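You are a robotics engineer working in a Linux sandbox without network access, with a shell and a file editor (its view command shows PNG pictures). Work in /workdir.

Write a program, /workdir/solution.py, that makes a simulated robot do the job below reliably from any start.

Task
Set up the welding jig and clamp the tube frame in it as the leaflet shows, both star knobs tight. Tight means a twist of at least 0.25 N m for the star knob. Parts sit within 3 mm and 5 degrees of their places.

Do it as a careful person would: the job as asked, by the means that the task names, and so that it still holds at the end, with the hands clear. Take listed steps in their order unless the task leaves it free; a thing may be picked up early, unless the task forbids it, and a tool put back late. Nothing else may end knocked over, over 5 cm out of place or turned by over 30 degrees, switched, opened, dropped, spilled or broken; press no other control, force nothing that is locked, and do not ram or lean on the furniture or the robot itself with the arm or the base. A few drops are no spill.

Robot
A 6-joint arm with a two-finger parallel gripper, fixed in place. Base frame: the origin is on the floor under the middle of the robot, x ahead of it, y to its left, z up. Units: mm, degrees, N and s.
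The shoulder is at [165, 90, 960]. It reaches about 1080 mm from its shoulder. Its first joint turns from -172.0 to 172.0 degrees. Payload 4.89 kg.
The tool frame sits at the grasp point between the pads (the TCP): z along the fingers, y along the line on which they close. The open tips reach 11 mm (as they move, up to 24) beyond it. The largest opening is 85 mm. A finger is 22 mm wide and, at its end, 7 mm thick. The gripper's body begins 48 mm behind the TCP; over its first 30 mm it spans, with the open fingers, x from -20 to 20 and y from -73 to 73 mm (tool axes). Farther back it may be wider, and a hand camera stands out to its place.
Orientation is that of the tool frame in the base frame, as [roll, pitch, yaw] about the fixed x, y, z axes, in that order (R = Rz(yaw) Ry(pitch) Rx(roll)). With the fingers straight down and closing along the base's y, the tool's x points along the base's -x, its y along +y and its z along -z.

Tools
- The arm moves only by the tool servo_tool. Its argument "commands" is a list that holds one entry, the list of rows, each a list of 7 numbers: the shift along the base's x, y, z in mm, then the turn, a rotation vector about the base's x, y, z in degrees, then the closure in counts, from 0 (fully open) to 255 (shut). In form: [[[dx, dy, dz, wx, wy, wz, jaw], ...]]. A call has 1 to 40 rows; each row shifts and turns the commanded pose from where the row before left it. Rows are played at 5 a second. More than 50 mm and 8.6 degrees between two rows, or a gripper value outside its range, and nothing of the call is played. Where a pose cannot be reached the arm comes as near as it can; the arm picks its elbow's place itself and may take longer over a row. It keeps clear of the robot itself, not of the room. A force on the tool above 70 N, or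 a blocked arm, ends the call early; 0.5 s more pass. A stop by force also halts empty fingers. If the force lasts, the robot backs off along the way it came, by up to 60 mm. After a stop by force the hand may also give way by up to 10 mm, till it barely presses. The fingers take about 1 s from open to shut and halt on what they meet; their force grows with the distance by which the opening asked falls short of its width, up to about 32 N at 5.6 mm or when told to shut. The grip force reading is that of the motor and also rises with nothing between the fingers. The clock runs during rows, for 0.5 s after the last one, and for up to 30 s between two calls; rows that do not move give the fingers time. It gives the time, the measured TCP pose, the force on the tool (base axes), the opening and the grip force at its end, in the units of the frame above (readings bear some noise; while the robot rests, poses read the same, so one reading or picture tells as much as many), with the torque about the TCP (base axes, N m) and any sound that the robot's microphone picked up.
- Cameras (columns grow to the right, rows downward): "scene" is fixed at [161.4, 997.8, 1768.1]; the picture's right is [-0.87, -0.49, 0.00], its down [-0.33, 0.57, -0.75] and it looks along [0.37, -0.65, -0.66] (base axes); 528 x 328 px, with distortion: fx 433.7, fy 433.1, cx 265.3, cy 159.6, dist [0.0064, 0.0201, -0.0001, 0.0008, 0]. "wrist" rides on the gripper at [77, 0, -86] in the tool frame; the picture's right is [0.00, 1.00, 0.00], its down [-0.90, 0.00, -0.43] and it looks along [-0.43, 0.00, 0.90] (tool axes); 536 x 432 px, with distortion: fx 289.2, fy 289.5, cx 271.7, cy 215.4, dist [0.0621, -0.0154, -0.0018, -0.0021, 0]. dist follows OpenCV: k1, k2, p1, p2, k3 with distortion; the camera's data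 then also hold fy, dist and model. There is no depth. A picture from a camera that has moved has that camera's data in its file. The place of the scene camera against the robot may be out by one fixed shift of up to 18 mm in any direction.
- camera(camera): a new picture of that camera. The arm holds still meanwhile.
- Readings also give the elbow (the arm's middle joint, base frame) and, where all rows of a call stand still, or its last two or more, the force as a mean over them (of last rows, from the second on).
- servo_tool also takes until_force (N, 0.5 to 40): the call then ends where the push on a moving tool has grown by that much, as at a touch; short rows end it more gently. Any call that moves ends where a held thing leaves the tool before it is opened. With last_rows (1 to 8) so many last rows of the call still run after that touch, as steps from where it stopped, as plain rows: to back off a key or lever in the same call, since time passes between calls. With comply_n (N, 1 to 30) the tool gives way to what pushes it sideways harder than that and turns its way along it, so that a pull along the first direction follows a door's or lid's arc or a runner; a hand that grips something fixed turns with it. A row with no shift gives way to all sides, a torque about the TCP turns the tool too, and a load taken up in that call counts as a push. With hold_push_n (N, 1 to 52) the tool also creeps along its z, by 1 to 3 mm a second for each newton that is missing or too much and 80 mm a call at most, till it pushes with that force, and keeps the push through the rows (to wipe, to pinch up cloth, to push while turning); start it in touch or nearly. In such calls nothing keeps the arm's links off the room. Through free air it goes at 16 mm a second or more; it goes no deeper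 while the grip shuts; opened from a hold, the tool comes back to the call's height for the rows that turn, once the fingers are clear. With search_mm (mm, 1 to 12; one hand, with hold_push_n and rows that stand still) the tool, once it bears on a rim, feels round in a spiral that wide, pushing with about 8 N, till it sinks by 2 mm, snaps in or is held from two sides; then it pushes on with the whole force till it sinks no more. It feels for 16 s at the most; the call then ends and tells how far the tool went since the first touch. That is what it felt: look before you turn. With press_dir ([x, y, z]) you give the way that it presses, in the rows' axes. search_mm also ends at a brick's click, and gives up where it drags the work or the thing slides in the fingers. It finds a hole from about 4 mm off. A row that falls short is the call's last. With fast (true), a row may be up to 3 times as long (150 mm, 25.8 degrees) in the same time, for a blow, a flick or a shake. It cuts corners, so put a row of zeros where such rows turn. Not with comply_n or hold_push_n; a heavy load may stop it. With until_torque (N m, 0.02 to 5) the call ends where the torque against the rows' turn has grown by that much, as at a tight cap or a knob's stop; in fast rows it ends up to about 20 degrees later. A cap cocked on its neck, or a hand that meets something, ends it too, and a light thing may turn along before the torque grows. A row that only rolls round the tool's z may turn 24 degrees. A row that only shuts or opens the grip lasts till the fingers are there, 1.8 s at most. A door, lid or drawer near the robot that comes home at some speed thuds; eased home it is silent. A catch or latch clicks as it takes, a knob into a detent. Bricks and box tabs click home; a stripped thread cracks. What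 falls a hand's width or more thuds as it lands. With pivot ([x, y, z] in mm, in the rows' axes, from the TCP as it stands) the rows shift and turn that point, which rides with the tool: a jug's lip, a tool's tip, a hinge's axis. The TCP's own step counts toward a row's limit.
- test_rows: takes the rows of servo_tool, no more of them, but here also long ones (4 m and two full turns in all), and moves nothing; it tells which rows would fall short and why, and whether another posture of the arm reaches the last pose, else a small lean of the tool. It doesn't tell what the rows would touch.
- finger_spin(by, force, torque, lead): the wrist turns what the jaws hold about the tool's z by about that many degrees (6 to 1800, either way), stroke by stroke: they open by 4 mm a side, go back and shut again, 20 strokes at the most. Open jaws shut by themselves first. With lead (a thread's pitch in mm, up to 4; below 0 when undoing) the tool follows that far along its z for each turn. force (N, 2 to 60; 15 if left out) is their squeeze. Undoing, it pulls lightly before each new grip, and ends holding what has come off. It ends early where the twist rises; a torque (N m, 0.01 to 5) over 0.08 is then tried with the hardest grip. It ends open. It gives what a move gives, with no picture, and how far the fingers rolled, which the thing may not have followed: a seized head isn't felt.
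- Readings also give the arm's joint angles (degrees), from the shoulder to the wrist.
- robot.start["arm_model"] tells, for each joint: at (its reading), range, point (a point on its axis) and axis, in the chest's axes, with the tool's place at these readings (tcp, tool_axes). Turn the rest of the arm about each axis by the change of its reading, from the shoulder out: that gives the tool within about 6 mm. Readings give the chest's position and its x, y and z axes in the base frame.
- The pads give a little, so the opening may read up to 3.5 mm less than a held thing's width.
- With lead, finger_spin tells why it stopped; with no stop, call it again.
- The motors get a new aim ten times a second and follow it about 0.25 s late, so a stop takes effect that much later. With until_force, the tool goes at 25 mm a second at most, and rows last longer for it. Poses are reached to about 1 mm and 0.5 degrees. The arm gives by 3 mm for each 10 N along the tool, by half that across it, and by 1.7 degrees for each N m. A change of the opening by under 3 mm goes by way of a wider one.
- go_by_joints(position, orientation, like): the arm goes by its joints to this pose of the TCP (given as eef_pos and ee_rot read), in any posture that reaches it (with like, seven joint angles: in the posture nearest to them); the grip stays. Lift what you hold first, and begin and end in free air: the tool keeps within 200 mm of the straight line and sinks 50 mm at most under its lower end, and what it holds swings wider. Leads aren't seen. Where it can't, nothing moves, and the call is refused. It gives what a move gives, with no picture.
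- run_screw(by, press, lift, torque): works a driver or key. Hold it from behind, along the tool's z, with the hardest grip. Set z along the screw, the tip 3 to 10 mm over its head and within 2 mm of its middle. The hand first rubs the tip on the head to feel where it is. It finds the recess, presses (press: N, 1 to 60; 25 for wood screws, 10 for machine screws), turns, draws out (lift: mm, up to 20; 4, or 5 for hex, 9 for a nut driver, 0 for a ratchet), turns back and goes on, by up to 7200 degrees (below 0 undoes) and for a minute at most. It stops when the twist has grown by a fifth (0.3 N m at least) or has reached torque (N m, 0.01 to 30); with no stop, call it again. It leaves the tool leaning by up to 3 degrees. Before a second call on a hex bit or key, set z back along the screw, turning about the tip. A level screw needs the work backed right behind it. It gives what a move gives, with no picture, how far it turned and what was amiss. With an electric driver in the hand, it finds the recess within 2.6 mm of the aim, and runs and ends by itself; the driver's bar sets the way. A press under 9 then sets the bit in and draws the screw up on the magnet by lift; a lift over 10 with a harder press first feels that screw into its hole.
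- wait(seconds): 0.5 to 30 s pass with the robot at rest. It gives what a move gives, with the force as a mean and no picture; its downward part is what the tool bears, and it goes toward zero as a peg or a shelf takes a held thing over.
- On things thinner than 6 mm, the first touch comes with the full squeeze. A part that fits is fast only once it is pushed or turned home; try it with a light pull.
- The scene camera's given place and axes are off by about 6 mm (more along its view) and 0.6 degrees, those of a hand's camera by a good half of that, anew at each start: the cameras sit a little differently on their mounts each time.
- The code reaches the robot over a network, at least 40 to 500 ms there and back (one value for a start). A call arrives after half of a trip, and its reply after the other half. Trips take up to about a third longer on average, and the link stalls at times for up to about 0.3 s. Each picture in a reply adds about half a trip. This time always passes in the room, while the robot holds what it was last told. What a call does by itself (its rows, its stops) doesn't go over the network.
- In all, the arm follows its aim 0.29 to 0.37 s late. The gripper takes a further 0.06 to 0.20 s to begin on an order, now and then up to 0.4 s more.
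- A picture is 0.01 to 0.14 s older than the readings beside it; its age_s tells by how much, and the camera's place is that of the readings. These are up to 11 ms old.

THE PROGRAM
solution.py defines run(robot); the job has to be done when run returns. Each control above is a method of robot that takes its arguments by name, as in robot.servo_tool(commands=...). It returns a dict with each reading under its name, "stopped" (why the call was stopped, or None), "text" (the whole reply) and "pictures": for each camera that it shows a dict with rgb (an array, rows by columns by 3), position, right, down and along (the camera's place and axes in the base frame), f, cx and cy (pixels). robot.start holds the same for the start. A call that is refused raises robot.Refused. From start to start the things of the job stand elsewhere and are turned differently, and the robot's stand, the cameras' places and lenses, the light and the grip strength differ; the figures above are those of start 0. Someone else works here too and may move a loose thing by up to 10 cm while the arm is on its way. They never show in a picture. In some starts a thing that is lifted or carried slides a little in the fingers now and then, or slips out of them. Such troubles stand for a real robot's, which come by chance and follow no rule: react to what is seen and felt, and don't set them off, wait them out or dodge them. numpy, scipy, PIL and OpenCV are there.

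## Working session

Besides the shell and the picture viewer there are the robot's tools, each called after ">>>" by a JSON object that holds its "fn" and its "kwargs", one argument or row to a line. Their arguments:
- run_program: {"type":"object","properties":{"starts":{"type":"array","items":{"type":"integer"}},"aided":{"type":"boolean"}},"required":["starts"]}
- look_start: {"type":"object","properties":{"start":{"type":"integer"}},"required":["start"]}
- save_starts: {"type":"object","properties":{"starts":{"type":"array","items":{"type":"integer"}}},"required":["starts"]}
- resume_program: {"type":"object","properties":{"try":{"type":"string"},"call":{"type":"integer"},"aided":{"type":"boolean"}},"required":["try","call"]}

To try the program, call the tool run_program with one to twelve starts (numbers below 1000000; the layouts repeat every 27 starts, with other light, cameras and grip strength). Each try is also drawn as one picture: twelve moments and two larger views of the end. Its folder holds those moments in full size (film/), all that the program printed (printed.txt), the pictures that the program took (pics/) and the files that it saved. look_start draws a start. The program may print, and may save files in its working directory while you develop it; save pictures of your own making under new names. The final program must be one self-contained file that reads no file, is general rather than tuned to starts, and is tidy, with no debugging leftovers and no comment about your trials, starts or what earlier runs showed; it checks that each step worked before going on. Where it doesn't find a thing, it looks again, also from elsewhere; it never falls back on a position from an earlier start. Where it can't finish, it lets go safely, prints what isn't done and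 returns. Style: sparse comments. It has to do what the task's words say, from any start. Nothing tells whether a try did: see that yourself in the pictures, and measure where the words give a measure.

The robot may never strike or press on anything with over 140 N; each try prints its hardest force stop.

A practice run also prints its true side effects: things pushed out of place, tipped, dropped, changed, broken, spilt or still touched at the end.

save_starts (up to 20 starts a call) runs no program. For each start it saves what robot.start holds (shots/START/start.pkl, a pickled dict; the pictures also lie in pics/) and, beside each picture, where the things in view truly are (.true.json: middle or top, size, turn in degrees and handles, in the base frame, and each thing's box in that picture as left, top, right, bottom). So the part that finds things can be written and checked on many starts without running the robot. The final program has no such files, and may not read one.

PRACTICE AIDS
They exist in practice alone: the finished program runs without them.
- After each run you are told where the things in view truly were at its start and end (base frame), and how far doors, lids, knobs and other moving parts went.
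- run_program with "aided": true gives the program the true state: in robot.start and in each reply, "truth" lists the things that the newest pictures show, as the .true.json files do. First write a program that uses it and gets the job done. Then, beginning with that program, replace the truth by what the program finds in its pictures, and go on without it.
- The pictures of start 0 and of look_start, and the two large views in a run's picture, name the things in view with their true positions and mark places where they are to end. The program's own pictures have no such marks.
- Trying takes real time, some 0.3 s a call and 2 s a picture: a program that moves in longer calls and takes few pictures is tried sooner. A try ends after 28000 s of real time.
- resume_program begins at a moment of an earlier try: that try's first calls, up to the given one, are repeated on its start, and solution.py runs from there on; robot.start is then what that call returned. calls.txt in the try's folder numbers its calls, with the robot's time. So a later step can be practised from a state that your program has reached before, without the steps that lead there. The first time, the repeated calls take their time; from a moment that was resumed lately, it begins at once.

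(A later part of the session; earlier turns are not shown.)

```bash
cd /workdir && cat src/o_survey.py src/p_job.py
```

```text
PLATE_LEVEL = 772.0
# Spots on the plate, with the camera's turn, pitch and distance, from which the plate and the camera are measured.
MEASURING_VIEWS = ((60, -110, -150, 10, 220), (0, -110, -80, 45, 235), (-70, 0, -10, 5, 200), (0, 110, 60, 45, 235),
                   (60, 110, 130, 10, 220), (60, 0, -10, 50, 380))
SURVEY_SPOTS = ((150, 0), (130, 260), (130, 500), (-90, 480), (-90, 240), (-130, 0), (-100, -240), (-100, -480),
                (130, -500), (130, -260))


def sight_plate(arm):
    """The plate's rough pose, and a picture that shows all of it."""
    for azimuth in (0, 40, -40, 20, -20, 60, -60):
        arm.go(Pose(arm.base * [1, 1, 0] + 600 * level(azimuth) + (PLATE_LEVEL + 380) * UP, tool_axes(azimuth)))
        found = find_plate(arm.look(), PLATE_LEVEL)
        for _ in range(3):
            pose = found and camera_pose(found[0].p, 370, heading(found[0].R[:, 0]), 8)
            if not pose or not arm.reaches(pose):
                break
            arm.go(pose)
            view = arm.look()
            found = find_plate(view, found[0].p[2])
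            if found and found[2]:
                return found[0], view
    raise Trouble("the jig's plate is nowhere to be seen")


def measure_jig(arm):
    """The plate's exact pose. The same pictures tell how the camera sits on the hand."""
    for _ in range(2):
        jig, view = sight_plate(arm)
        views = [view]
        for x, y, yaw, pitch, distance in MEASURING_VIEWS:
            arm.go(camera_pose(jig([x, y, 0]), distance, arm.facing(jig.p) + yaw, pitch))
            views.append(arm.look())
        jig, mount, counts, misfit = calibrate(views, jig, arm.mount)
        if sum(counts) > 60 and misfit < 0.5:
            arm.mount = mount
            arm.rebase(views[-1].tool.p - arm.pose.p)
            return jig
    raise Trouble("the plate's holes could not be measured")


def survey_pose(arm, jig, target, distance, swing, steepest):
    """A pose, well short of the leaflet, from which the camera sees this spot of the bench."""
    yaw = heading(jig.R[:, 0])
    yaw += wrap(arm.facing(target) - yaw) / 2
    for share, pitch in itertools.product((1, 0.5), range(steepest, 57, 6)):
        pose = camera_pose(target, distance, yaw + share * swing, pitch)
        if arm.reaches(pose) and jig.inverse()(pose.p)[0] < 150:
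            return pose
    return None


def survey(arm, jig, go, spots, distance, swing=0.0, steepest=8):
    """Pictures of these spots of the bench top, which are given in the jig's frame."""
    views = []
    for x, y in spots:
        pose = survey_pose(arm, jig, jig([x, y, -PLATE_HEIGHT]), distance, swing, steepest)
        if pose:
            go(pose)
            views.append(arm.look())
    return views


def explore(arm):
    """Measures the jig and maps what stands and lies round it."""
    jig = measure_jig(arm)
    arm.go(Pose(jig([50, 0, 270]), tool_axes(heading(jig.R[:, 0]), 30)))
    ahead = arm.look()
    views = survey(arm, jig, arm.go, SURVEY_SPOTS, 390)
    bench = Bench(jig, np.median([wood_tone(view) for view in views], 0))
    bench.leaflet = bench.find_leaflet(ahead)
    for rack in Finder(bench, views).find([RACK])[:1]:
        bench.rack = rack
        bench.solids.append(rack)
    bench.observe(views, thorough=False)
    if any(map(bench.lacks, KINDS)):
        bench.observe(views)
    return bench


# Where a tube is first set down, seen from its place: off its stops and clear of the other tubes' ends.
ROOMY = {LONG_TUBE: Pose(-2.5 * Y), SHORT_TUBE: Pose(np.array([-11.6, 5.6, 0]), turn(UP, -8))}
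TWIST = 0.45
FAR_SPOTS = ((330, -330), (330, -580), (100, -640), (-120, -620), (-130, -120), (-130, 120), (-120, 620), (100, 620),
             (330, 560), (330, 320), (220, 120), (220, -120))


class Handler:
    """Finds, takes, carries and sets down the loose parts."""

    def __init__(self, arm, bench):
        self.arm, self.bench = arm, bench
        self.planner = Planner(arm, bench)
        self.held = None
        self.width = 0.0
        self.last_seen = {}

    def travel(self, goal):
        self.arm.go(*self.planner.way(goal, self.held), step=20 if self.held else 45)

    def overview(self, tool):
        """A pose over this grip from which a long part shows from end to end."""
        return self.planner.raised(Pose(tool([45, 0, -185]), tool.R), None)

    def pictures(self, spots, *how):
        self.arm.set_opening(85)
        return survey(self.arm, self.bench.jig, self.travel, spots, *how)

    def study(self, thing):
        """Forgets how a thing lies and works that out anew, from three sides."""
        spot = self.bench.jig.inverse()(thing.centre)[:2]
        self.last_seen[thing.kind] = thing.centre
        views = [view for swing, steepest in ((70, 32), (-70, 32), (0, 8))
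                 for view in self.pictures([spot], 320 if thing.kind.long else 250, swing, steepest)]
        if thing in self.bench.loose:
            self.bench.loose.remove(thing)
        if views:
            self.bench.observe(views)

    def search(self, kind):
        """Looks for a missing part: first round where it was last, then all over the bench."""
        bench = self.bench
        spot = bench.jig.inverse()(self.last_seen.get(kind, bench.jig.p))[:2]
        around = np.clip(spot + ring(140, 0, 5)[:, :2], (-130, -600), (330, 600))
        for spots, *how in (([spot], 360), (around, 300), (SURVEY_SPOTS, 390), (FAR_SPOTS, 330), (SURVEY_SPOTS, 330, 70, 26)):
            views = self.pictures(spots, *how) if bench.lacks(kind) else []
            for thing in bench.observe(views) if views else ():
                if thing.kind is kind and thing in bench.loose:
                    self.study(thing)

    def inspect(self, thing, pose):
        self.arm.set_opening(85)
        self.travel(pose)
        self.last_seen[thing.kind] = thing.centre
        new = self.bench.observe([self.arm.look()], focus=thing)
        if thing not in self.bench.loose:
            for other in new:
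                if other.kind is thing.kind and other in self.bench.loose:
                    self.study(other)
            raise Trouble(f"the {thing.kind.name} is no longer where it was")

    def take(self, thing, goal, rough=False):
        """Looks at the thing from close by and grips it in a way that suits the goal; returns that plan."""
        planner = self.planner
        plan = planner.plan(thing, goal, rough)
        if plan and thing.kind.long:
            self.inspect(thing, self.overview(plan.pick))
            plan = planner.plan(thing, goal, rough)
        if plan:
            self.inspect(thing, planner.standoff(plan.pick))
            plan = planner.plan(thing, goal, rough)
        if not plan:
            raise Trouble(f"there is no room to grip the {thing.kind.name}")
        if not self.grip(thing, plan):
            self.study(thing)
            raise Trouble(f"the fingers missed the {thing.kind.name}")
        self.bench.loose.remove(thing)
        return plan

    def grip(self, thing, plan):
        """Closes the fingers on the thing; False, with the hand drawn back, if that fails."""
        arm, standoff = self.arm, self.planner.standoff(plan.pick)
        arm.set_opening(plan.open_to_pick)
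        if np.linalg.norm(arm.aim.p - standoff.p) > 25 or np.linalg.norm(turn_between(arm.aim.R, standoff.R)) > 10:
            self.travel(standoff)
        else:
            arm.play(arm.route([standoff]), rest=2)
        blocked = arm.move(plan.pick, step=5, until_force=6) and (plan.pick.p - arm.pose.p) @ plan.pick.R[:, 2] > 3
        if not blocked:
            arm.settle(plan.pick, 0.8)
            arm.fingers(0)
        if blocked or abs(arm.opening - plan.grip.width) > 4.5:
            self.planner.failed.append(plan.pick)
            self.withdraw(plan.open_to_pick)
            return False
        nominal = plan.grip.tool.inverse()
        measured = arm.pose.inverse() @ plan.pick @ nominal
        self.held = Thing(thing.kind, Pose(np.array([measured.p[0], nominal.p[1], measured.p[2]]), nominal.R))
        self.width = arm.opening
        return True

    def withdraw(self, opening):
        arm = self.arm
        arm.fingers(opening)
        self.held = None
        arm.go(self.planner.standoff(arm.aim, 30), step=10)
        arm.go(self.planner.standoff(arm.aim, 45), step=25)

    def holding(self):
        return self.held is not None and self.arm.opening > 0.6 * self.width

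    def check_hold(self):
        if not self.holding():
            raise Trouble(f"the {self.held.kind.name} has left the fingers")

    def put(self, plan):
        return plan.put @ plan.grip.tool.inverse() @ self.held.pose.inverse()

    def lower(self, tool, above, beyond):
        """Lowers the load till it bears; returns by how much it stops short of this pose."""
        if not self.arm.move(tool.moved(above * UP), step=10, until_force=8):
            self.arm.settle(tool.moved(above * UP), 0.4)
            self.arm.move(tool.moved(-beyond * UP), step=2.5, until_force=8)
        self.check_hold()
        return self.arm.pose.p[2] - tool.p[2]

    def set_down(self, plan):
        """Leaves the load on the bench top; returns it as a loose thing."""
        self.travel(plan.put.moved(30 * UP))
        self.check_hold()
        thing = Thing(self.held.kind, plan.put @ plan.grip.tool.inverse())
        if self.lower(self.put(plan), 6, 20) > 12:
            self.bench.unknown.append(thing)
            raise Trouble(f"something is in the way where the {thing.kind.name} was to stand")
        self.withdraw(plan.open_to_leave)
        self.bench.loose.append(thing)
        return thing

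    def shift(self, thing, place):
        """Puts a loose thing down at another place on the bench."""
        self.study(self.set_down(self.take(thing, place, rough=True)))

    def drag(self, thing):
        """Presses the finger tips on a thing that can't be gripped and draws it away from what hems it in."""
        arm, planner = self.arm, self.planner
        points = planner.obstacles(thing.centre, thing)
        points = points[points[:, 2] > thing.bottom + 3]
        room = lambda way: sum(Thing(thing.kind, thing.pose.moved(far * way)).gap(points, 30) for far in (5, 15, 35))
        way = max((level(yaw) for yaw in range(0, 360, 15)), key=lambda way: room(way) - way @ level(arm.facing(thing.centre)))
        axes = [tool_axes(arm.facing(thing.centre) + swing, lean) for lean in (0, 15, 30) for swing in (0, 90, -90)]
        tools = [Pose(np.r_[thing.centre[:2], thing.top] - tip_reach(0) * R[:, 2], R) for R in axes]
        tool = next((tool for tool in tools if planner.stance(tool, 0, points, (0,))), None)
        if not tool:
            raise Trouble(f"the {thing.kind.name} is out of the fingers' reach")
        arm.set_opening(0)
        self.travel(planner.standoff(tool))
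        arm.move(planner.standoff(tool, -8), step=4, until_force=4)
        arm.move(arm.aim.moved(30 * way), step=3, hold_push_n=6)
        arm.aim = arm.pose
        self.withdraw(0)
        self.study(thing)

    def free(self, things, goal):
        """Does one move toward having one of these things ready to go to the goal."""
        planner, bench = self.planner, self.bench
        for thing in things:
            place = planner.stopover(thing, goal)
            if place:
                return self.shift(thing, place)
        for thing in things:
            gaps = {other: thing.gap(other.cloud(), 50) for other in bench.loose if other is not thing}
            for other in sorted((other for other in gaps if gaps[other] < 50), key=gaps.get):
                place = planner.stopover(other)
                if place:
                    return self.shift(other, place)
        self.drag(things[0])

    def choose(self, kind, goal):
        """A part of this kind that can go to the goal in one grip. If none can, one is made ready."""
        planner, bench = self.planner, self.bench
        for _ in range(8):
            if all(thing.kind is not kind for thing in bench.loose):
                self.search(kind)
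            things = sorted((thing for thing in bench.loose if thing.kind is kind),
                            key=lambda thing: (not thing.upright, np.linalg.norm(thing.centre - self.arm.base)))
            if not things:
                raise Missing(f"no {kind.name} is to be seen")
            askew = [thing for thing in bench.loose if thing.askew]
            plans = [(plan.cost + np.linalg.norm(thing.centre - goal.p) / 500, thing) for thing in things
                     for plan in [planner.plan(thing, goal, limit=6)] if plan]
            place = askew and planner.stopover(askew[0])
            if place:
                self.shift(askew[0], place)
            elif plans:
                return min(plans, key=lambda option: option[0])[1]
            else:
                self.free(things, goal)
        raise Trouble(f"no {kind.name} can be gripped")

    def recover(self):
        """Frees the hand after a mishap and finds what has gone missing."""
        arm, held = self.arm, self.held
        if self.holding():
            arm.go(self.planner.raised(arm.aim, held), step=10)
            plan = self.planner.parking(held, self.width)
            if not plan:
                raise Trouble(f"there is no room to put down the {held.kind.name}")
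            self.study(self.set_down(plan))
        elif held:
            self.last_seen[held.kind], self.held = arm.pose(held.centre), None
            arm.wait(2.0)
        while self.last_seen:
            kind = next(iter(self.last_seen))
            self.search(kind)
            self.last_seen.pop(kind)
```

```bash
cd /workdir && cat src/q_job.py src/z_run.py src/e_bench.py
```

```text
class Job(Handler):
    """Mounts the parts in the leaflet's order and checks each of them."""

    def __init__(self, arm, bench):
        super().__init__(arm, bench)
        self.goals = {}

    def open_places(self):
        return [(kind, place) for kind, places in PLACES.items() for place in places
                if not any(place is taken for taken in self.goals.values())]

    def aim_load(self, plan, slides):
        """Measures how the load sits in the fingers; returns the tool's pose that brings it to the plan's goal."""
        self.check_hold()
        view = self.arm.look()
        if self.held.kind not in TUBES:
            self.held.pose = seat_in_fingers(self.held, view, slides)
        return self.put(plan).moved(jig_offset(view, self.bench.jig))

    def feel_in(self, tool):
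        """Works a part that has caught on an edge down into its place; returns by how much it stops short."""
        arm = self.arm
        arm.play([arm.aim] * 3, hold_push_n=10, search_mm=4, press_dir=[0, 0, -1])
        arm.aim = arm.pose
        arm.move(Pose(np.r_[arm.pose.p[:2], tool.p[2] - 12], tool.R), step=2.5, until_force=8)
        self.check_hold()
        return arm.pose.p[2] - tool.p[2]

    def insert(self, plan):
        """Brings the load down into its hole, over its pin or between its stops."""
        kind, gripped = self.held.kind, self.held.pose
        bored = kind not in TUBES + (KNOB,)
        entered = ENTRY[KNOB] + 8 if kind is KNOB else min(ENTRY[kind] - 7, 18)
        for attempt in range(4):
            self.held.pose = gripped
            self.travel(plan.put.moved((ENTRY[kind] + 20) * UP))
            tool = self.aim_load(plan, slides=attempt != 1)
            if not self.planner.wrist_clear(tool):
                continue
            short = self.lower(tool, ENTRY[kind] + 2, 12)
            if short > 2 and bored:
                short = self.feel_in(tool)
            if short < (4 if bored and attempt < 2 else entered):
                return tool
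            self.arm.go(tool.moved((ENTRY[kind] + 20) * UP), step=5)
        raise Trouble(f"the {kind.name} does not go into its place")

    def tighten(self, tool):
        """Screws the knob down; whether it took the full twist."""
        for _ in range(4):
            why = self.arm.spin(1800, force=15, torque=TWIST) or ""
            if "torque asked for" in why or self.arm.pose.p[2] < tool.p[2] - 3:
                break
        return "torque asked for" in why

    def over(self, thing, other_side=False):
        """A pose from which the camera has a clear view of a mounted part."""
        yaws = heading(thing.pose.R[:, 0]) + np.array([0, 180]) if thing.kind.long else self.arm.facing(thing.centre) + np.array([0, 100])
        tools = sorted((Pose(thing.centre + 15 * UP, tool_axes(yaw)) for yaw in yaws), key=lambda tool: abs(self.arm.roll(tool)))
        tool = tools[1] if other_side and self.arm.reaches(tools[1]) else tools[0]
        return self.overview(tool) if thing.kind.long else self.planner.raised(self.planner.standoff(tool, 100), None)

    def measure(self, thing):
        """Corrects a mounted part's pose from a new picture; False if it isn't there."""
        self.arm.set_opening(85)
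        for other_side in (False, True):
            self.travel(self.over(thing, other_side))
            view = self.arm.look()
            offset = jig_offset(view, self.bench.jig)
            seen = Thing(thing.kind, thing.pose.moved(offset))
            if seat_on_jig(seen, view) > 0.55:
                thing.pose = seen.pose.moved(-offset)
                return True
        return False

    def errors(self, thing):
        """How far, in mm and degrees, a mounted part is from its place."""
        goal = self.bench.jig @ self.goals[thing]
        swing = wrap(heading(thing.pose.R[:, 0]) - heading(goal.R[:, 0]), 180) * thing.kind.long
        return np.linalg.norm(np.maximum(thing.pose.p - goal.p, [-np.inf, -np.inf, 0])), abs(swing)

    def nudge(self, thing):
        """Grips a part that sits near its place and moves it home."""
        arm, goal = self.arm, self.bench.jig @ self.goals[thing]
        plan = self.planner.correction(thing, goal @ Pose(0.3 * Y) if thing.kind in TUBES else goal)
        if plan and self.grip(thing, plan):
            tool = self.put(plan)
            if thing.kind.long:
                arm.move(tool, step=2, until_force=10)
                arm.settle(tool, 0.5)
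            else:
                self.feel_in(tool)
            self.withdraw(plan.open_to_leave)
            thing.pose = goal

    def true_up(self, thing, within):
        """Checks a mounted part and corrects it. One that is gone or can't be corrected counts as loose again."""
        for attempt in range(4):
            if not self.measure(thing):
                break
            distance, swing = self.errors(thing)
            if distance < min(within + 0.5 * attempt, 2.7) and swing < 2.5:
                return
            if attempt == 3 or thing.kind is KNOB:
                break
            self.nudge(thing)
        self.reject(thing)

    def reject(self, thing):
        if thing.kind is KNOB:
            self.unscrew(thing)
        self.bench.mounted.remove(thing)
        del self.goals[thing]
        if not self.held:
            self.study(thing)
        raise Trouble(f"the {thing.kind.name} does not sit in its place")

    def unscrew(self, thing):
        plan = self.planner.correction(thing, thing.pose)
        if plan and self.grip(thing, plan):
            for _ in range(3):
                if self.arm.spin(-1800, force=30) and self.arm.opening < self.width + 6:
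                    break
            self.arm.fingers(0)

    def mount(self, kind, place):
        goal = self.bench.jig @ place
        first = goal @ ROOMY[kind] if kind in TUBES else goal
        plan = self.take(self.choose(kind, first), first)
        tool = self.insert(plan)
        fast = kind is not KNOB or self.tighten(tool)
        thing = Thing(kind, first)
        self.bench.mounted.append(thing)
        self.goals[thing] = place
        self.withdraw(plan.open_to_leave + 6 * (kind is KNOB))
        if not fast:
            self.reject(thing)
        self.true_up(thing, 1.2 if kind in TUBES else 1.6)

    def long_parts(self):
        return [thing for thing in self.bench.mounted if thing.kind.long]

    def do(self):
        """Works through the leaflet; returns why it had to give up, or None."""
        mishaps, checked = [], set()
        while self.open_places():
            kind, place = self.open_places()[0]
            try:
                if mishaps:
                    self.recover()
                if kind in (LOCATOR, CLAMP, KNOB) and kind not in checked:
                    for thing in self.long_parts():
                        self.true_up(thing, 1.8)
                    checked.add(kind)
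                self.mount(kind, place)
                mishaps = []
            except Trouble as trouble:
                mishaps.append(trouble)
                if len(mishaps) > 8 or sum(isinstance(mishap, Missing) for mishap in mishaps) > 1:
                    return trouble
        return None

    def faults(self):
        """What a last look shows to be amiss with the frame and the clamps."""
        return [f"a {thing.kind.name} is off its place" for thing in self.long_parts()
                if not self.measure(thing) or np.any(np.greater(self.errors(thing), (3, 5)))]

    def stand_clear(self):
        """Leaves any load on the bench and lifts the hand away from the work."""
        self.last_seen = {}
        if self.holding():
            self.recover()
        self.arm.set_opening(85)
        self.travel(Pose(self.bench.jig([-120, 0, 260]), tool_axes(self.arm.facing(self.bench.jig.p))))


def run(robot):
    arm, job, faults = Arm(robot), None, []
    try:
        job = Job(arm, explore(arm))
        trouble = job.do()
        faults += [str(trouble)] if trouble else job.faults()
        job.stand_clear()
    except Trouble as trouble:
        faults.append(str(trouble))
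    left = [kind.name for kind, _ in job.open_places()] if job else [kind.name for kind in KINDS]
    if left:
        faults.append("still to be mounted: " + ", ".join(left))
    print("Not done: " + "; ".join(faults) if faults else "The frame is clamped in the jig and both knobs are tight.")

class Bench:
    """What is known of the work place: the fixed things, the loose parts and the parts already mounted."""

    def __init__(self, jig, wood):
        self.jig, self.wood = jig, wood
        self.table = jig.p[2] - PLATE_HEIGHT
        self.top, self.plate = Thing(BENCH_TOP, jig), Thing(PLATE, jig)
        self.studs = [Thing(STUD, jig @ Pose(hole_at(name))) for name in STUDS]
        self.solids = [self.plate]
        self.rack = self.leaflet = None
        self.loose, self.mounted, self.unknown = [], [], []

    def markings(self, view):
        """Masks of the pixels that look at the plate's holes and at its labels."""
        back = self.jig.inverse()
        eye, rays = back(view.pose.p), view.sight @ back.R.T
        x, y = (eye[i] - eye[2] * rays[..., i] / np.minimum(rays[..., 2], -1e-3) for i in (0, 1))
        off_row, off_column = np.abs(wrap(x, PITCH)), np.abs(wrap(y, PITCH))
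        labels = (x < 14 - PLATE_HALF[0]) & (off_column < 7) | (y > PLATE_HALF[1] - 14) & (off_row < 7)
        return np.hypot(off_row, off_column) < HOLE_RADIUS + 3, labels

    def evidence(self, view):
        """For each colour, a map from -1 (surely not such a part) to 1, with 0 where the picture can't tell."""
        maps = colour_evidence(view, self.wood)
        colour = cv2.GaussianBlur(view.rgb, (0, 0), 0.8) + 4.0
        shade, warmth = np.log(colour.mean(2)), np.log(colour[..., 0] / colour[..., 2])
        plate = view.cover([self.plate])
        on_plate = cv2.dilate(plate, np.ones((3, 3))) > 0
        if on_plate.any():
            holes, labels = self.markings(view)
            parts = view.draw([block for thing in self.mounted if thing.kind.long for block in thing.blocks()])
            bare = (plate * view.clear > parts) & ~holes & (maps["steel"] > 0)
            warmer = warmth - np.median(warmth[bare] if bare.any() else warmth)
            brighter = (stand_out(shade, bare) - 0.25) / 0.15
            steel = np.maximum.reduce([brighter * ~labels, (warmer - 0.035) / 0.02 * ~holes, -0.5 * ~holes])
            knob = np.maximum(np.minimum((warmer - 0.07) / 0.04, maps["knob"]), -0.5) * ~holes
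            maps["rust"][on_plate] = -np.maximum.reduce([maps[name] for name in ("steel", "red", "brass", "blue")])[on_plate]
            maps["steel"][on_plate] = np.minimum(maps["steel"], steel)[on_plate]
            maps["knob"][on_plate] = np.maximum(maps["red"], knob)[on_plate]
            maps["brass"] += cv2.erode(plate, np.ones((5, 5)))
        rack = view.cover([self.rack]) if self.rack else np.zeros(0)
        if rack.any():
            edged = cv2.dilate(rack, np.ones((5, 5))) > 0
            maps["rust"][edged] = -1
            maps["steel"][edged] = np.minimum(maps["steel"], np.maximum((shade - np.median(shade[edged]) - 0.33) / 0.15, -0.5))[edged]
            maps["brass"] += 2 * cv2.erode(rack, np.ones((5, 5)))
        unclear = (view.cover([self.top]) == 0) | (view.sight[..., 2] > -0.5)
        for name in ("steel", "knob", "blue", "rust"):
            maps[name][unclear] = 0
        unknown = view.draw([stud.blocks()[0] for stud in self.studs if view.frames(stud.cloud()).any()])
        unknown = cv2.dilate(unknown | view.cover([self.leaflet]), np.ones((7, 7))) | (1 - view.clear)
        return {name: np.clip(values, -1, 1) * (1 - unknown) for name, values in maps.items()}

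    def floors(self, view, pixel, supports=()):
        """Heights on which a thing seen at this pixel may rest, the bench top first."""
        tops = [thing.top for thing in self.solids + list(supports) if thing.covers(view.on_level([pixel], thing.top + 10)[0], 15)]
        return [self.table] + [top for i, top in enumerate(tops) if all(abs(top - other) > 2 for other in tops[:i])]

    def bears(self, thing, floor):
        """Whether something can hold this thing up at that level."""
        if all(floor != level for level in [self.table] + [solid.top for solid in self.solids]):
            return True
        for solid in self.solids:
            if solid.covers(thing.centre, 0 if floor > self.table else -26):
                return floor == solid.top
        return floor == self.table and self.top.covers(thing.centre)

    def observe(self, views, focus=None, thorough=True):
        """Brings the list of loose parts up to date with these pictures; returns the parts that are new."""
        finder = Finder(self, views, self.mounted)
        distance = lambda thing: min(np.linalg.norm(thing.centre - view.pose.p) for view in views)
        for thing in sorted(self.loose, key=distance):
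            if distance(thing) > 360 and thing is not focus or finder.confirm(thing, 0.6 if thing is focus else 0.4):
                finder.explain(thing)
            else:
                self.loose.remove(thing)
        found = finder.find(KINDS, [kind for kind in KINDS for _ in range(self.lacks(kind) * thorough)])
        for thing in sorted(found, key=lambda thing: -thing.quality):
            if self.lacks(thing.kind) or thing.quality > 0.85 and distance(thing) < 360:
                self.loose.append(thing)
        return [thing for thing in found if thing in self.loose]

    def lacks(self, kind):
        """How many parts of this kind are not accounted for."""
        return max(len(PLACES[kind]) - sum(thing.kind is kind for thing in self.loose + self.mounted), 0)

    def things(self):
        return self.solids + self.studs + [self.leaflet] + self.mounted + self.loose + self.unknown

    def find_leaflet(self, view):
        """Places the leaflet by its lower edge and sides, where bright paper meets the bench top."""
        steel = np.clip(colour_evidence(view, self.wood)["steel"], -1, 1)
        shade = view.rgb.mean(2)
        paper = np.where(shade > 0.9 * np.median(shade[(steel < 0) & (view.clear > 0)]), steel, np.minimum(steel, 0))
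        paper = cv2.GaussianBlur(paper * view.clear, (0, 0), 1.0)
        slope = turn(Y, 31) @ UP
        foot = np.outer(np.linspace(-205, 205, 24), Y)
        inner = np.vstack([foot + 6 * slope] + [np.outer(np.linspace(10, 70, 6), slope) + s * 209 * Y for s in (-1, 1)])
        outer = np.vstack([foot - 6 * X] + [np.outer(np.linspace(10, 70, 6), slope) + s * 223 * Y for s in (-1, 1)])
        best, places = None, box(np.arange(140, 400, 4.0), np.arange(-240, 240, 6.0), (-PLATE_HEIGHT,))
        for yaw in np.arange(-35, 35.1, 1.5):
            score = sum(sign * view.sample(paper, view.project(self.jig(places[:, None] + points @ turn(UP, yaw).T))).mean(1)
                        for sign, points in ((0.5, inner), (-0.5, outer)))
            if best is None or score.max() > best.quality:
                best = Thing(LEAFLET, self.jig @ Pose(places[np.argmax(score)], turn(UP, yaw)), score.max())
        return best
```

```bash
cd /workdir && cat src/c_kinds.py src/f_match.py
```

```text
def lathe(*profile):
    """Convex block turned from (radius, height) pairs."""
    return np.vstack([ring(radius, z) for radius, z in profile])


def border(corners, z, spacing=3.0):
    """Points along the closed polygon with these corners."""
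    corners = np.c_[corners, np.full(len(corners), z)]
    return np.vstack([np.linspace(a, b, int(np.linalg.norm(b - a) / spacing) + 2)[1:-1]
                      for a, b in zip(corners, np.roll(corners, -1, 0))])


def skin(blocks, spacing):
    """Points spread over the surface of these convex blocks."""
    points = []
    for block in blocks:
        for a, b, c in block[ConvexHull(block).simplices]:
            n = int(max(np.linalg.norm(b - a), np.linalg.norm(c - a), np.linalg.norm(c - b)) / spacing * 1.5) + 1
            i, j = np.nonzero(np.add.outer(np.arange(n + 1), np.arange(n + 1)) <= n)
            points.append(a + np.outer(i / n, b - a) + np.outer(j / n, c - a))
    points = np.vstack(points)
    return points[np.unique(np.round(points / spacing), axis=0, return_index=True)[1]]


class Kind:
    """A rigid shape made of convex blocks. Its origin is in the middle of its underside, as it is mounted."""

    def __init__(self, name, colour, blocks, period=0.0, tips=(), rims=(), spacing=3.0):
        self.name, self.colour, self.blocks = name, colour, blocks
        self.period, self.rims = period, rims
        self.cloud = skin(blocks, spacing)
        self.corners = np.vstack(blocks)
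        self.low, self.high = self.corners.min(0), self.corners.max(0)
        self.height, self.long = self.high[2], self.high[0] > 50
        self.middle, self.radius = (self.low + self.high) / 2, np.linalg.norm(self.high - self.low) / 2
        shrink = np.maximum(1 - 9 / (self.high - self.low), 0.5)
        self.core = self.middle + (np.random.default_rng(0).permutation(self.cloud)[:80] - self.middle) * shrink
        self.bounds = [block.min(0) for block in blocks], [block.max(0) for block in blocks]
        self.planes = [np.unique(ConvexHull(block).equations.round(6), axis=0) for block in blocks]
        self.rests = [np.eye(3)] + [turn(axis, degrees) for axis, degrees in tips]


def tube(name, length):
    """A mitred square tube along x, with its long face toward +y."""
    ends = [box((-half, half), (y,), (0, 25)) for half, y in ((length / 2, 12.5), (length / 2 - 25, -12.5))]
    top = border([(length / 2, 12.5), (-length / 2, 12.5), (25 - length / 2, -12.5), (length / 2 - 25, -12.5)], 25)
    return Kind(name, "steel", [np.vstack(ends)], 360.0, [(X, 90), (X, -90)], [top])


def star_blocks():
    lobe = np.vstack([lathe((5.0, 13), (5.0, 26)) + [15, 0, 0], box((6,), (-10, 10), (13, 26))])
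    return [lathe((11, 0), (11, 13)), lathe((16, 13), (16, 26))] + [lobe @ turn(UP, 60 * i).T for i in range(6)]


X, Y = np.eye(3)[:2]
SHANK = 20.0
STOP = Kind("stop pin", "brass", [lathe((6.5, 0), (7.75, 2), (7.75, 20)), lathe((12.4, 20), (12.4, 49.5), (10.2, 52))],
            tips=[(Y, 90), (Y, 180)], rims=[ring(10.2, 52, 36)])
LOCATOR = Kind("locating pin", "steel", [lathe((6.5, 0), (7.8, 2), (7.8, 20)), lathe((11, 20), (11, 24)),
                                         lathe((5.7, 24), (5.7, 64), (4.2, 66))],
               tips=[(Y, 97)], rims=[ring(4.2, 66), ring(11, 24, 36)])
BARREL = Kind("hinge barrel", "rust", [lathe((11.5, 0), (11.5, 22))], tips=[(Y, 90)],
              rims=[ring(6.25, 22, 36), ring(11.5, 22, 36)])
WASHER = Kind("washer", "steel", [lathe((12, 0), (12, 10))], tips=[(Y, 90)], rims=[ring(5.6, 10, 36), ring(12, 10, 36)])
KNOB = Kind("star knob", "knob", star_blocks(), 60.0, [(X, 90), (X, 62), (X, 180)], rims=[ring(9, 26.5, 48)])
CLAMP = Kind("bridge clamp", "red", [box((-85, 85), (-12.5, 12.5), (0, 12))], 180.0, [(X, 90)],
             [ring(5.6, 12, 48), border([(85, 12.5), (-85, 12.5), (-85, -12.5), (85, -12.5)], 12)])
LONG_TUBE, SHORT_TUBE = tube("long tube", 274.0), tube("short tube", 174.0)
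TUBES = (LONG_TUBE, SHORT_TUBE)
ONE_WAY_UP = (STOP, LOCATOR, KNOB)


def places(names, z):
    return [Pose(hole_at(name) + z * UP) for name in names]


# The leaflet's steps in their order, with each part's place in the jig's frame.
PLACES = {
    STOP: places(("E2", "E6", "D1", "B7", "A2", "A6"), -SHANK),
    LONG_TUBE: [Pose(75 * level(yaw), turn(UP, yaw - 90)) for yaw in (0, 180)],
    SHORT_TUBE: [Pose(125 * level(yaw), turn(UP, yaw - 90)) for yaw in (90, 270)],
    LOCATOR: places(("C2", "C6"), -SHANK),
    BARREL: places(("C2", "C6"), 4),
    CLAMP: places(STUDS, 25),
    WASHER: places(STUDS, 37),
    KNOB: places(STUDS, 47),
}
KINDS = tuple(PLACES)
# How far above its place each kind first meets what takes it.
ENTRY = {STOP: 20, LOCATOR: 22, BARREL: 42, CLAMP: 30, WASHER: 18, KNOB: 8, LONG_TUBE: 32, SHORT_TUBE: 32}

PLATE = Kind("plate", None, [box((-125, 125), (-175, 175), (-PLATE_HEIGHT, 0)),
                             box((-20, 20), (-200, 200), (-PLATE_HEIGHT, -PLATE_HEIGHT + 10))], spacing=5.0)
BENCH_TOP = Kind("bench top", None, [box(*WORK_AREA, (-PLATE_HEIGHT - 1, -PLATE_HEIGHT))], spacing=100.0)
STUD = Kind("stud", None, [lathe((5, 0), (5, 55))])
RACK = Kind("rack", "blue", [box((-47, 47), (-98, 98), (0, 22))], 180.0, spacing=4.0)
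SHEET = box((-3, 3), (-215, 215), (0, 305)) @ turn(Y, 31).T
LEAFLET = Kind("leaflet", None, [SHEET, box((0, 200), (-215, 215), (0, 4))], spacing=10.0)


@dataclass(eq=False)
class Thing:
    kind: Kind
    pose: Pose
    quality: float = 0.0
    askew: bool = False

    @property
    def centre(self):
        return self.pose(self.kind.middle)

    @property
    def top(self):
        return self.pose(self.kind.corners)[:, 2].max()

    @property
    def bottom(self):
        return self.pose(self.kind.corners)[:, 2].min()

    @property
    def upright(self):
        return self.pose.R[2, 2] > 0.98

    def blocks(self):
        return [self.pose(block) for block in self.kind.blocks]

    def cloud(self):
        return self.pose(self.kind.cloud)

    def covers(self, point, margin=0.0):
        """Whether the point lies over this thing's footprint."""
        local = self.pose.inverse()(point)
        return np.all((local > self.kind.low - margin)[:2] & (local < self.kind.high + margin)[:2])

    def gap(self, points, most=10.0):
        """About the least distance from these points to the thing, counted up to most."""
        x, y, z = self.pose.R.T @ (points - self.pose.p).T
        for planes, low, high in zip(self.kind.planes, *self.kind.bounds):
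            near = np.flatnonzero((z > low[2] - most) & (z < high[2] + most) & (y > low[1] - most) & (y < high[1] + most)
                                  & (x > low[0] - most) & (x < high[0] + most))
            if len(near):
                most = min(most, (planes[:, :3] @ [x[near], y[near], z[near]] + planes[:, 3:]).max(0).min())
        return most

    def hides(self, eye, points):
        """Which of the points lie behind this thing, seen from eye."""
        back = self.pose.inverse()
        eye, points = back(eye), back(points)
        hidden = np.zeros(len(points), bool)
        for planes in self.kind.planes:
            gap = planes[:, :3] @ eye + planes[:, 3] + 0.3
            rate = (points - eye) @ planes[:, :3].T
            meet = -gap / np.where(np.abs(rate) < 1e-9, 1e-9, rate)
            hidden |= np.where(rate < 0, meet, 0).max(1) < np.minimum(np.where(rate >= 0, meet, 1).min(1), 1)
        return hidden

    def rims(self, view):
        """Points on the edges of the top face, their pixels and the outward normals there."""
        points = [self.pose(rim) for rim in self.kind.rims]
        pixels = [view.project(rim) for rim in points]
        return np.vstack(points), np.vstack(pixels), np.vstack([outward_normals(rim) for rim in pixels])

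    def contours(self, view):
        """The silhouette, and the edges of the top face or of its twin underneath if that faces the camera."""
        facing = unit(view.pose.p - self.centre) @ self.pose.R[:, 2]
        if facing < -0.2 and self.kind not in ONE_WAY_UP:
            return Thing(self.kind, self.pose @ Pose(self.kind.height * UP, turn(Y, 180))).contours(view)
        if facing < 0.2:
            return self.outline(view)
        return tuple(np.vstack(pair) for pair in zip(self.outline(view), self.rims(view)))

    def outline(self, view, spacing=2.5):
        """Points on the thing's silhouette in this view, their pixels and the outward normals there."""
        hulls, points, normals, owner = [], [], [], []
        for block in self.blocks():
            pixels = view.project(block)
            order = cv2.convexHull(pixels.astype(np.float32), returnPoints=False)[:, 0]
            corners, flat = block[order], pixels[order]
            sides = np.roll(flat, -1, 0) - flat
            outward = unit(np.c_[sides[:, 1], -sides[:, 0]])
            run = np.r_[0, np.cumsum(np.linalg.norm(sides, axis=1) + 1e-9)]
            at = np.linspace(0, run[-1], int(np.clip(run[-1] / spacing, 12, 160)), endpoint=False)
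            side = np.searchsorted(run, at, "right") - 1
            share = (at - run[side]) / (run[side + 1] - run[side])
            points.append(corners[side] + share[:, None] * (np.roll(corners, -1, 0) - corners)[side])
            normals.append(outward[side])
            owner.append(np.full(len(at), len(hulls)))
            hulls.append((outward, np.sum(outward * flat, 1)))
        points, normals, owner = np.vstack(points), np.vstack(normals), np.concatenate(owner)
        pixels = view.project(points)
        keep = np.ones(len(points), bool)
        for i, (outward, offsets) in enumerate(hulls):
            keep &= (owner == i) | (((pixels + normals) @ outward.T - offsets).max(1) > 0)
        return points[keep], pixels[keep], normals[keep]


def match(thing, view, freedoms, ranges, contour, bonus=0.0):
    """Moves the thing to the best fit among these amounts of each freedom; returns the score of that fit.

    It stays near where it is unless another pose scores better by the bonus.
    """
    amounts = np.array([np.zeros(len(ranges))] + list(itertools.product(*ranges)))
    scores = edge_scores(view, thing, amounts @ freedoms, contour)
    fits = []
    for i in np.r_[0, np.argsort(-scores)[:5]]:
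        trial = Thing(thing.kind, twisted(thing.pose, thing.centre, amounts[i] @ freedoms))
        align(trial, [view], freedoms, sharp_edges, (2.5, 2.0), 0.5, contour)
        trial.quality = edge_scores(view, trial, np.zeros((1, 6)), contour)[0]
        fits.append((trial.quality + bonus * (i == 0), trial))
    best = max(fits, key=lambda fit: fit[0])[1]
    thing.pose, thing.quality = best.pose, best.quality
    return best.quality


def seat_in_fingers(held, view, slides):
    """The load's pose in the tool's frame, as this picture shows it. With slides, it may have moved between the pads."""
    x, y, z = view.tool.R.T
    freedoms = np.array([np.r_[x, 0, 0, 0], np.r_[z, 0, 0, 0], np.r_[0, 0, 0, y]])
    ranges = np.arange(-10, 10.1, 1.0), np.arange(-3, 20, 1.5), np.arange(-24, 25, 4.0)
    unmoved, moved = (Thing(held.kind, view.tool @ held.pose) for _ in range(2))
    contour = Thing.rims if held.kind is KNOB else Thing.contours
    score = match(unmoved, view, freedoms[:1], [np.arange(-1.5, 1.6, 0.5)], contour)
    slid = slides and match(moved, view, freedoms, ranges, contour) > max(score + 0.07, 0.7)
    return view.tool.inverse() @ (moved if slid else unmoved).pose


def seat_on_jig(thing, view):
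    """Fits a mounted part in the ways in which it can be off its place; returns the score of that fit."""
    along, across, rise, swing = np.r_[thing.pose.R[:, 0], 0, 0, 0], np.r_[thing.pose.R[:, 1], 0, 0, 0], *np.eye(6)[[2, 5]]
    if thing.kind in TUBES:
        freedoms, ranges = [along, across, swing], [np.arange(-20, 21, 2.0), np.arange(-5, 5.1, 1.0), np.arange(-4, 4.1, 1.0)]
    elif thing.kind is CLAMP:
        freedoms, ranges = [rise, swing], [np.arange(-2, 20, 1.0), np.arange(-30, 30.1, 1.0)]
    else:
        freedoms, ranges = [rise], [np.arange(-2, ENTRY[thing.kind], 0.7)]
    return match(thing, view, np.array(freedoms), ranges, Thing.rims, 0.03)
```

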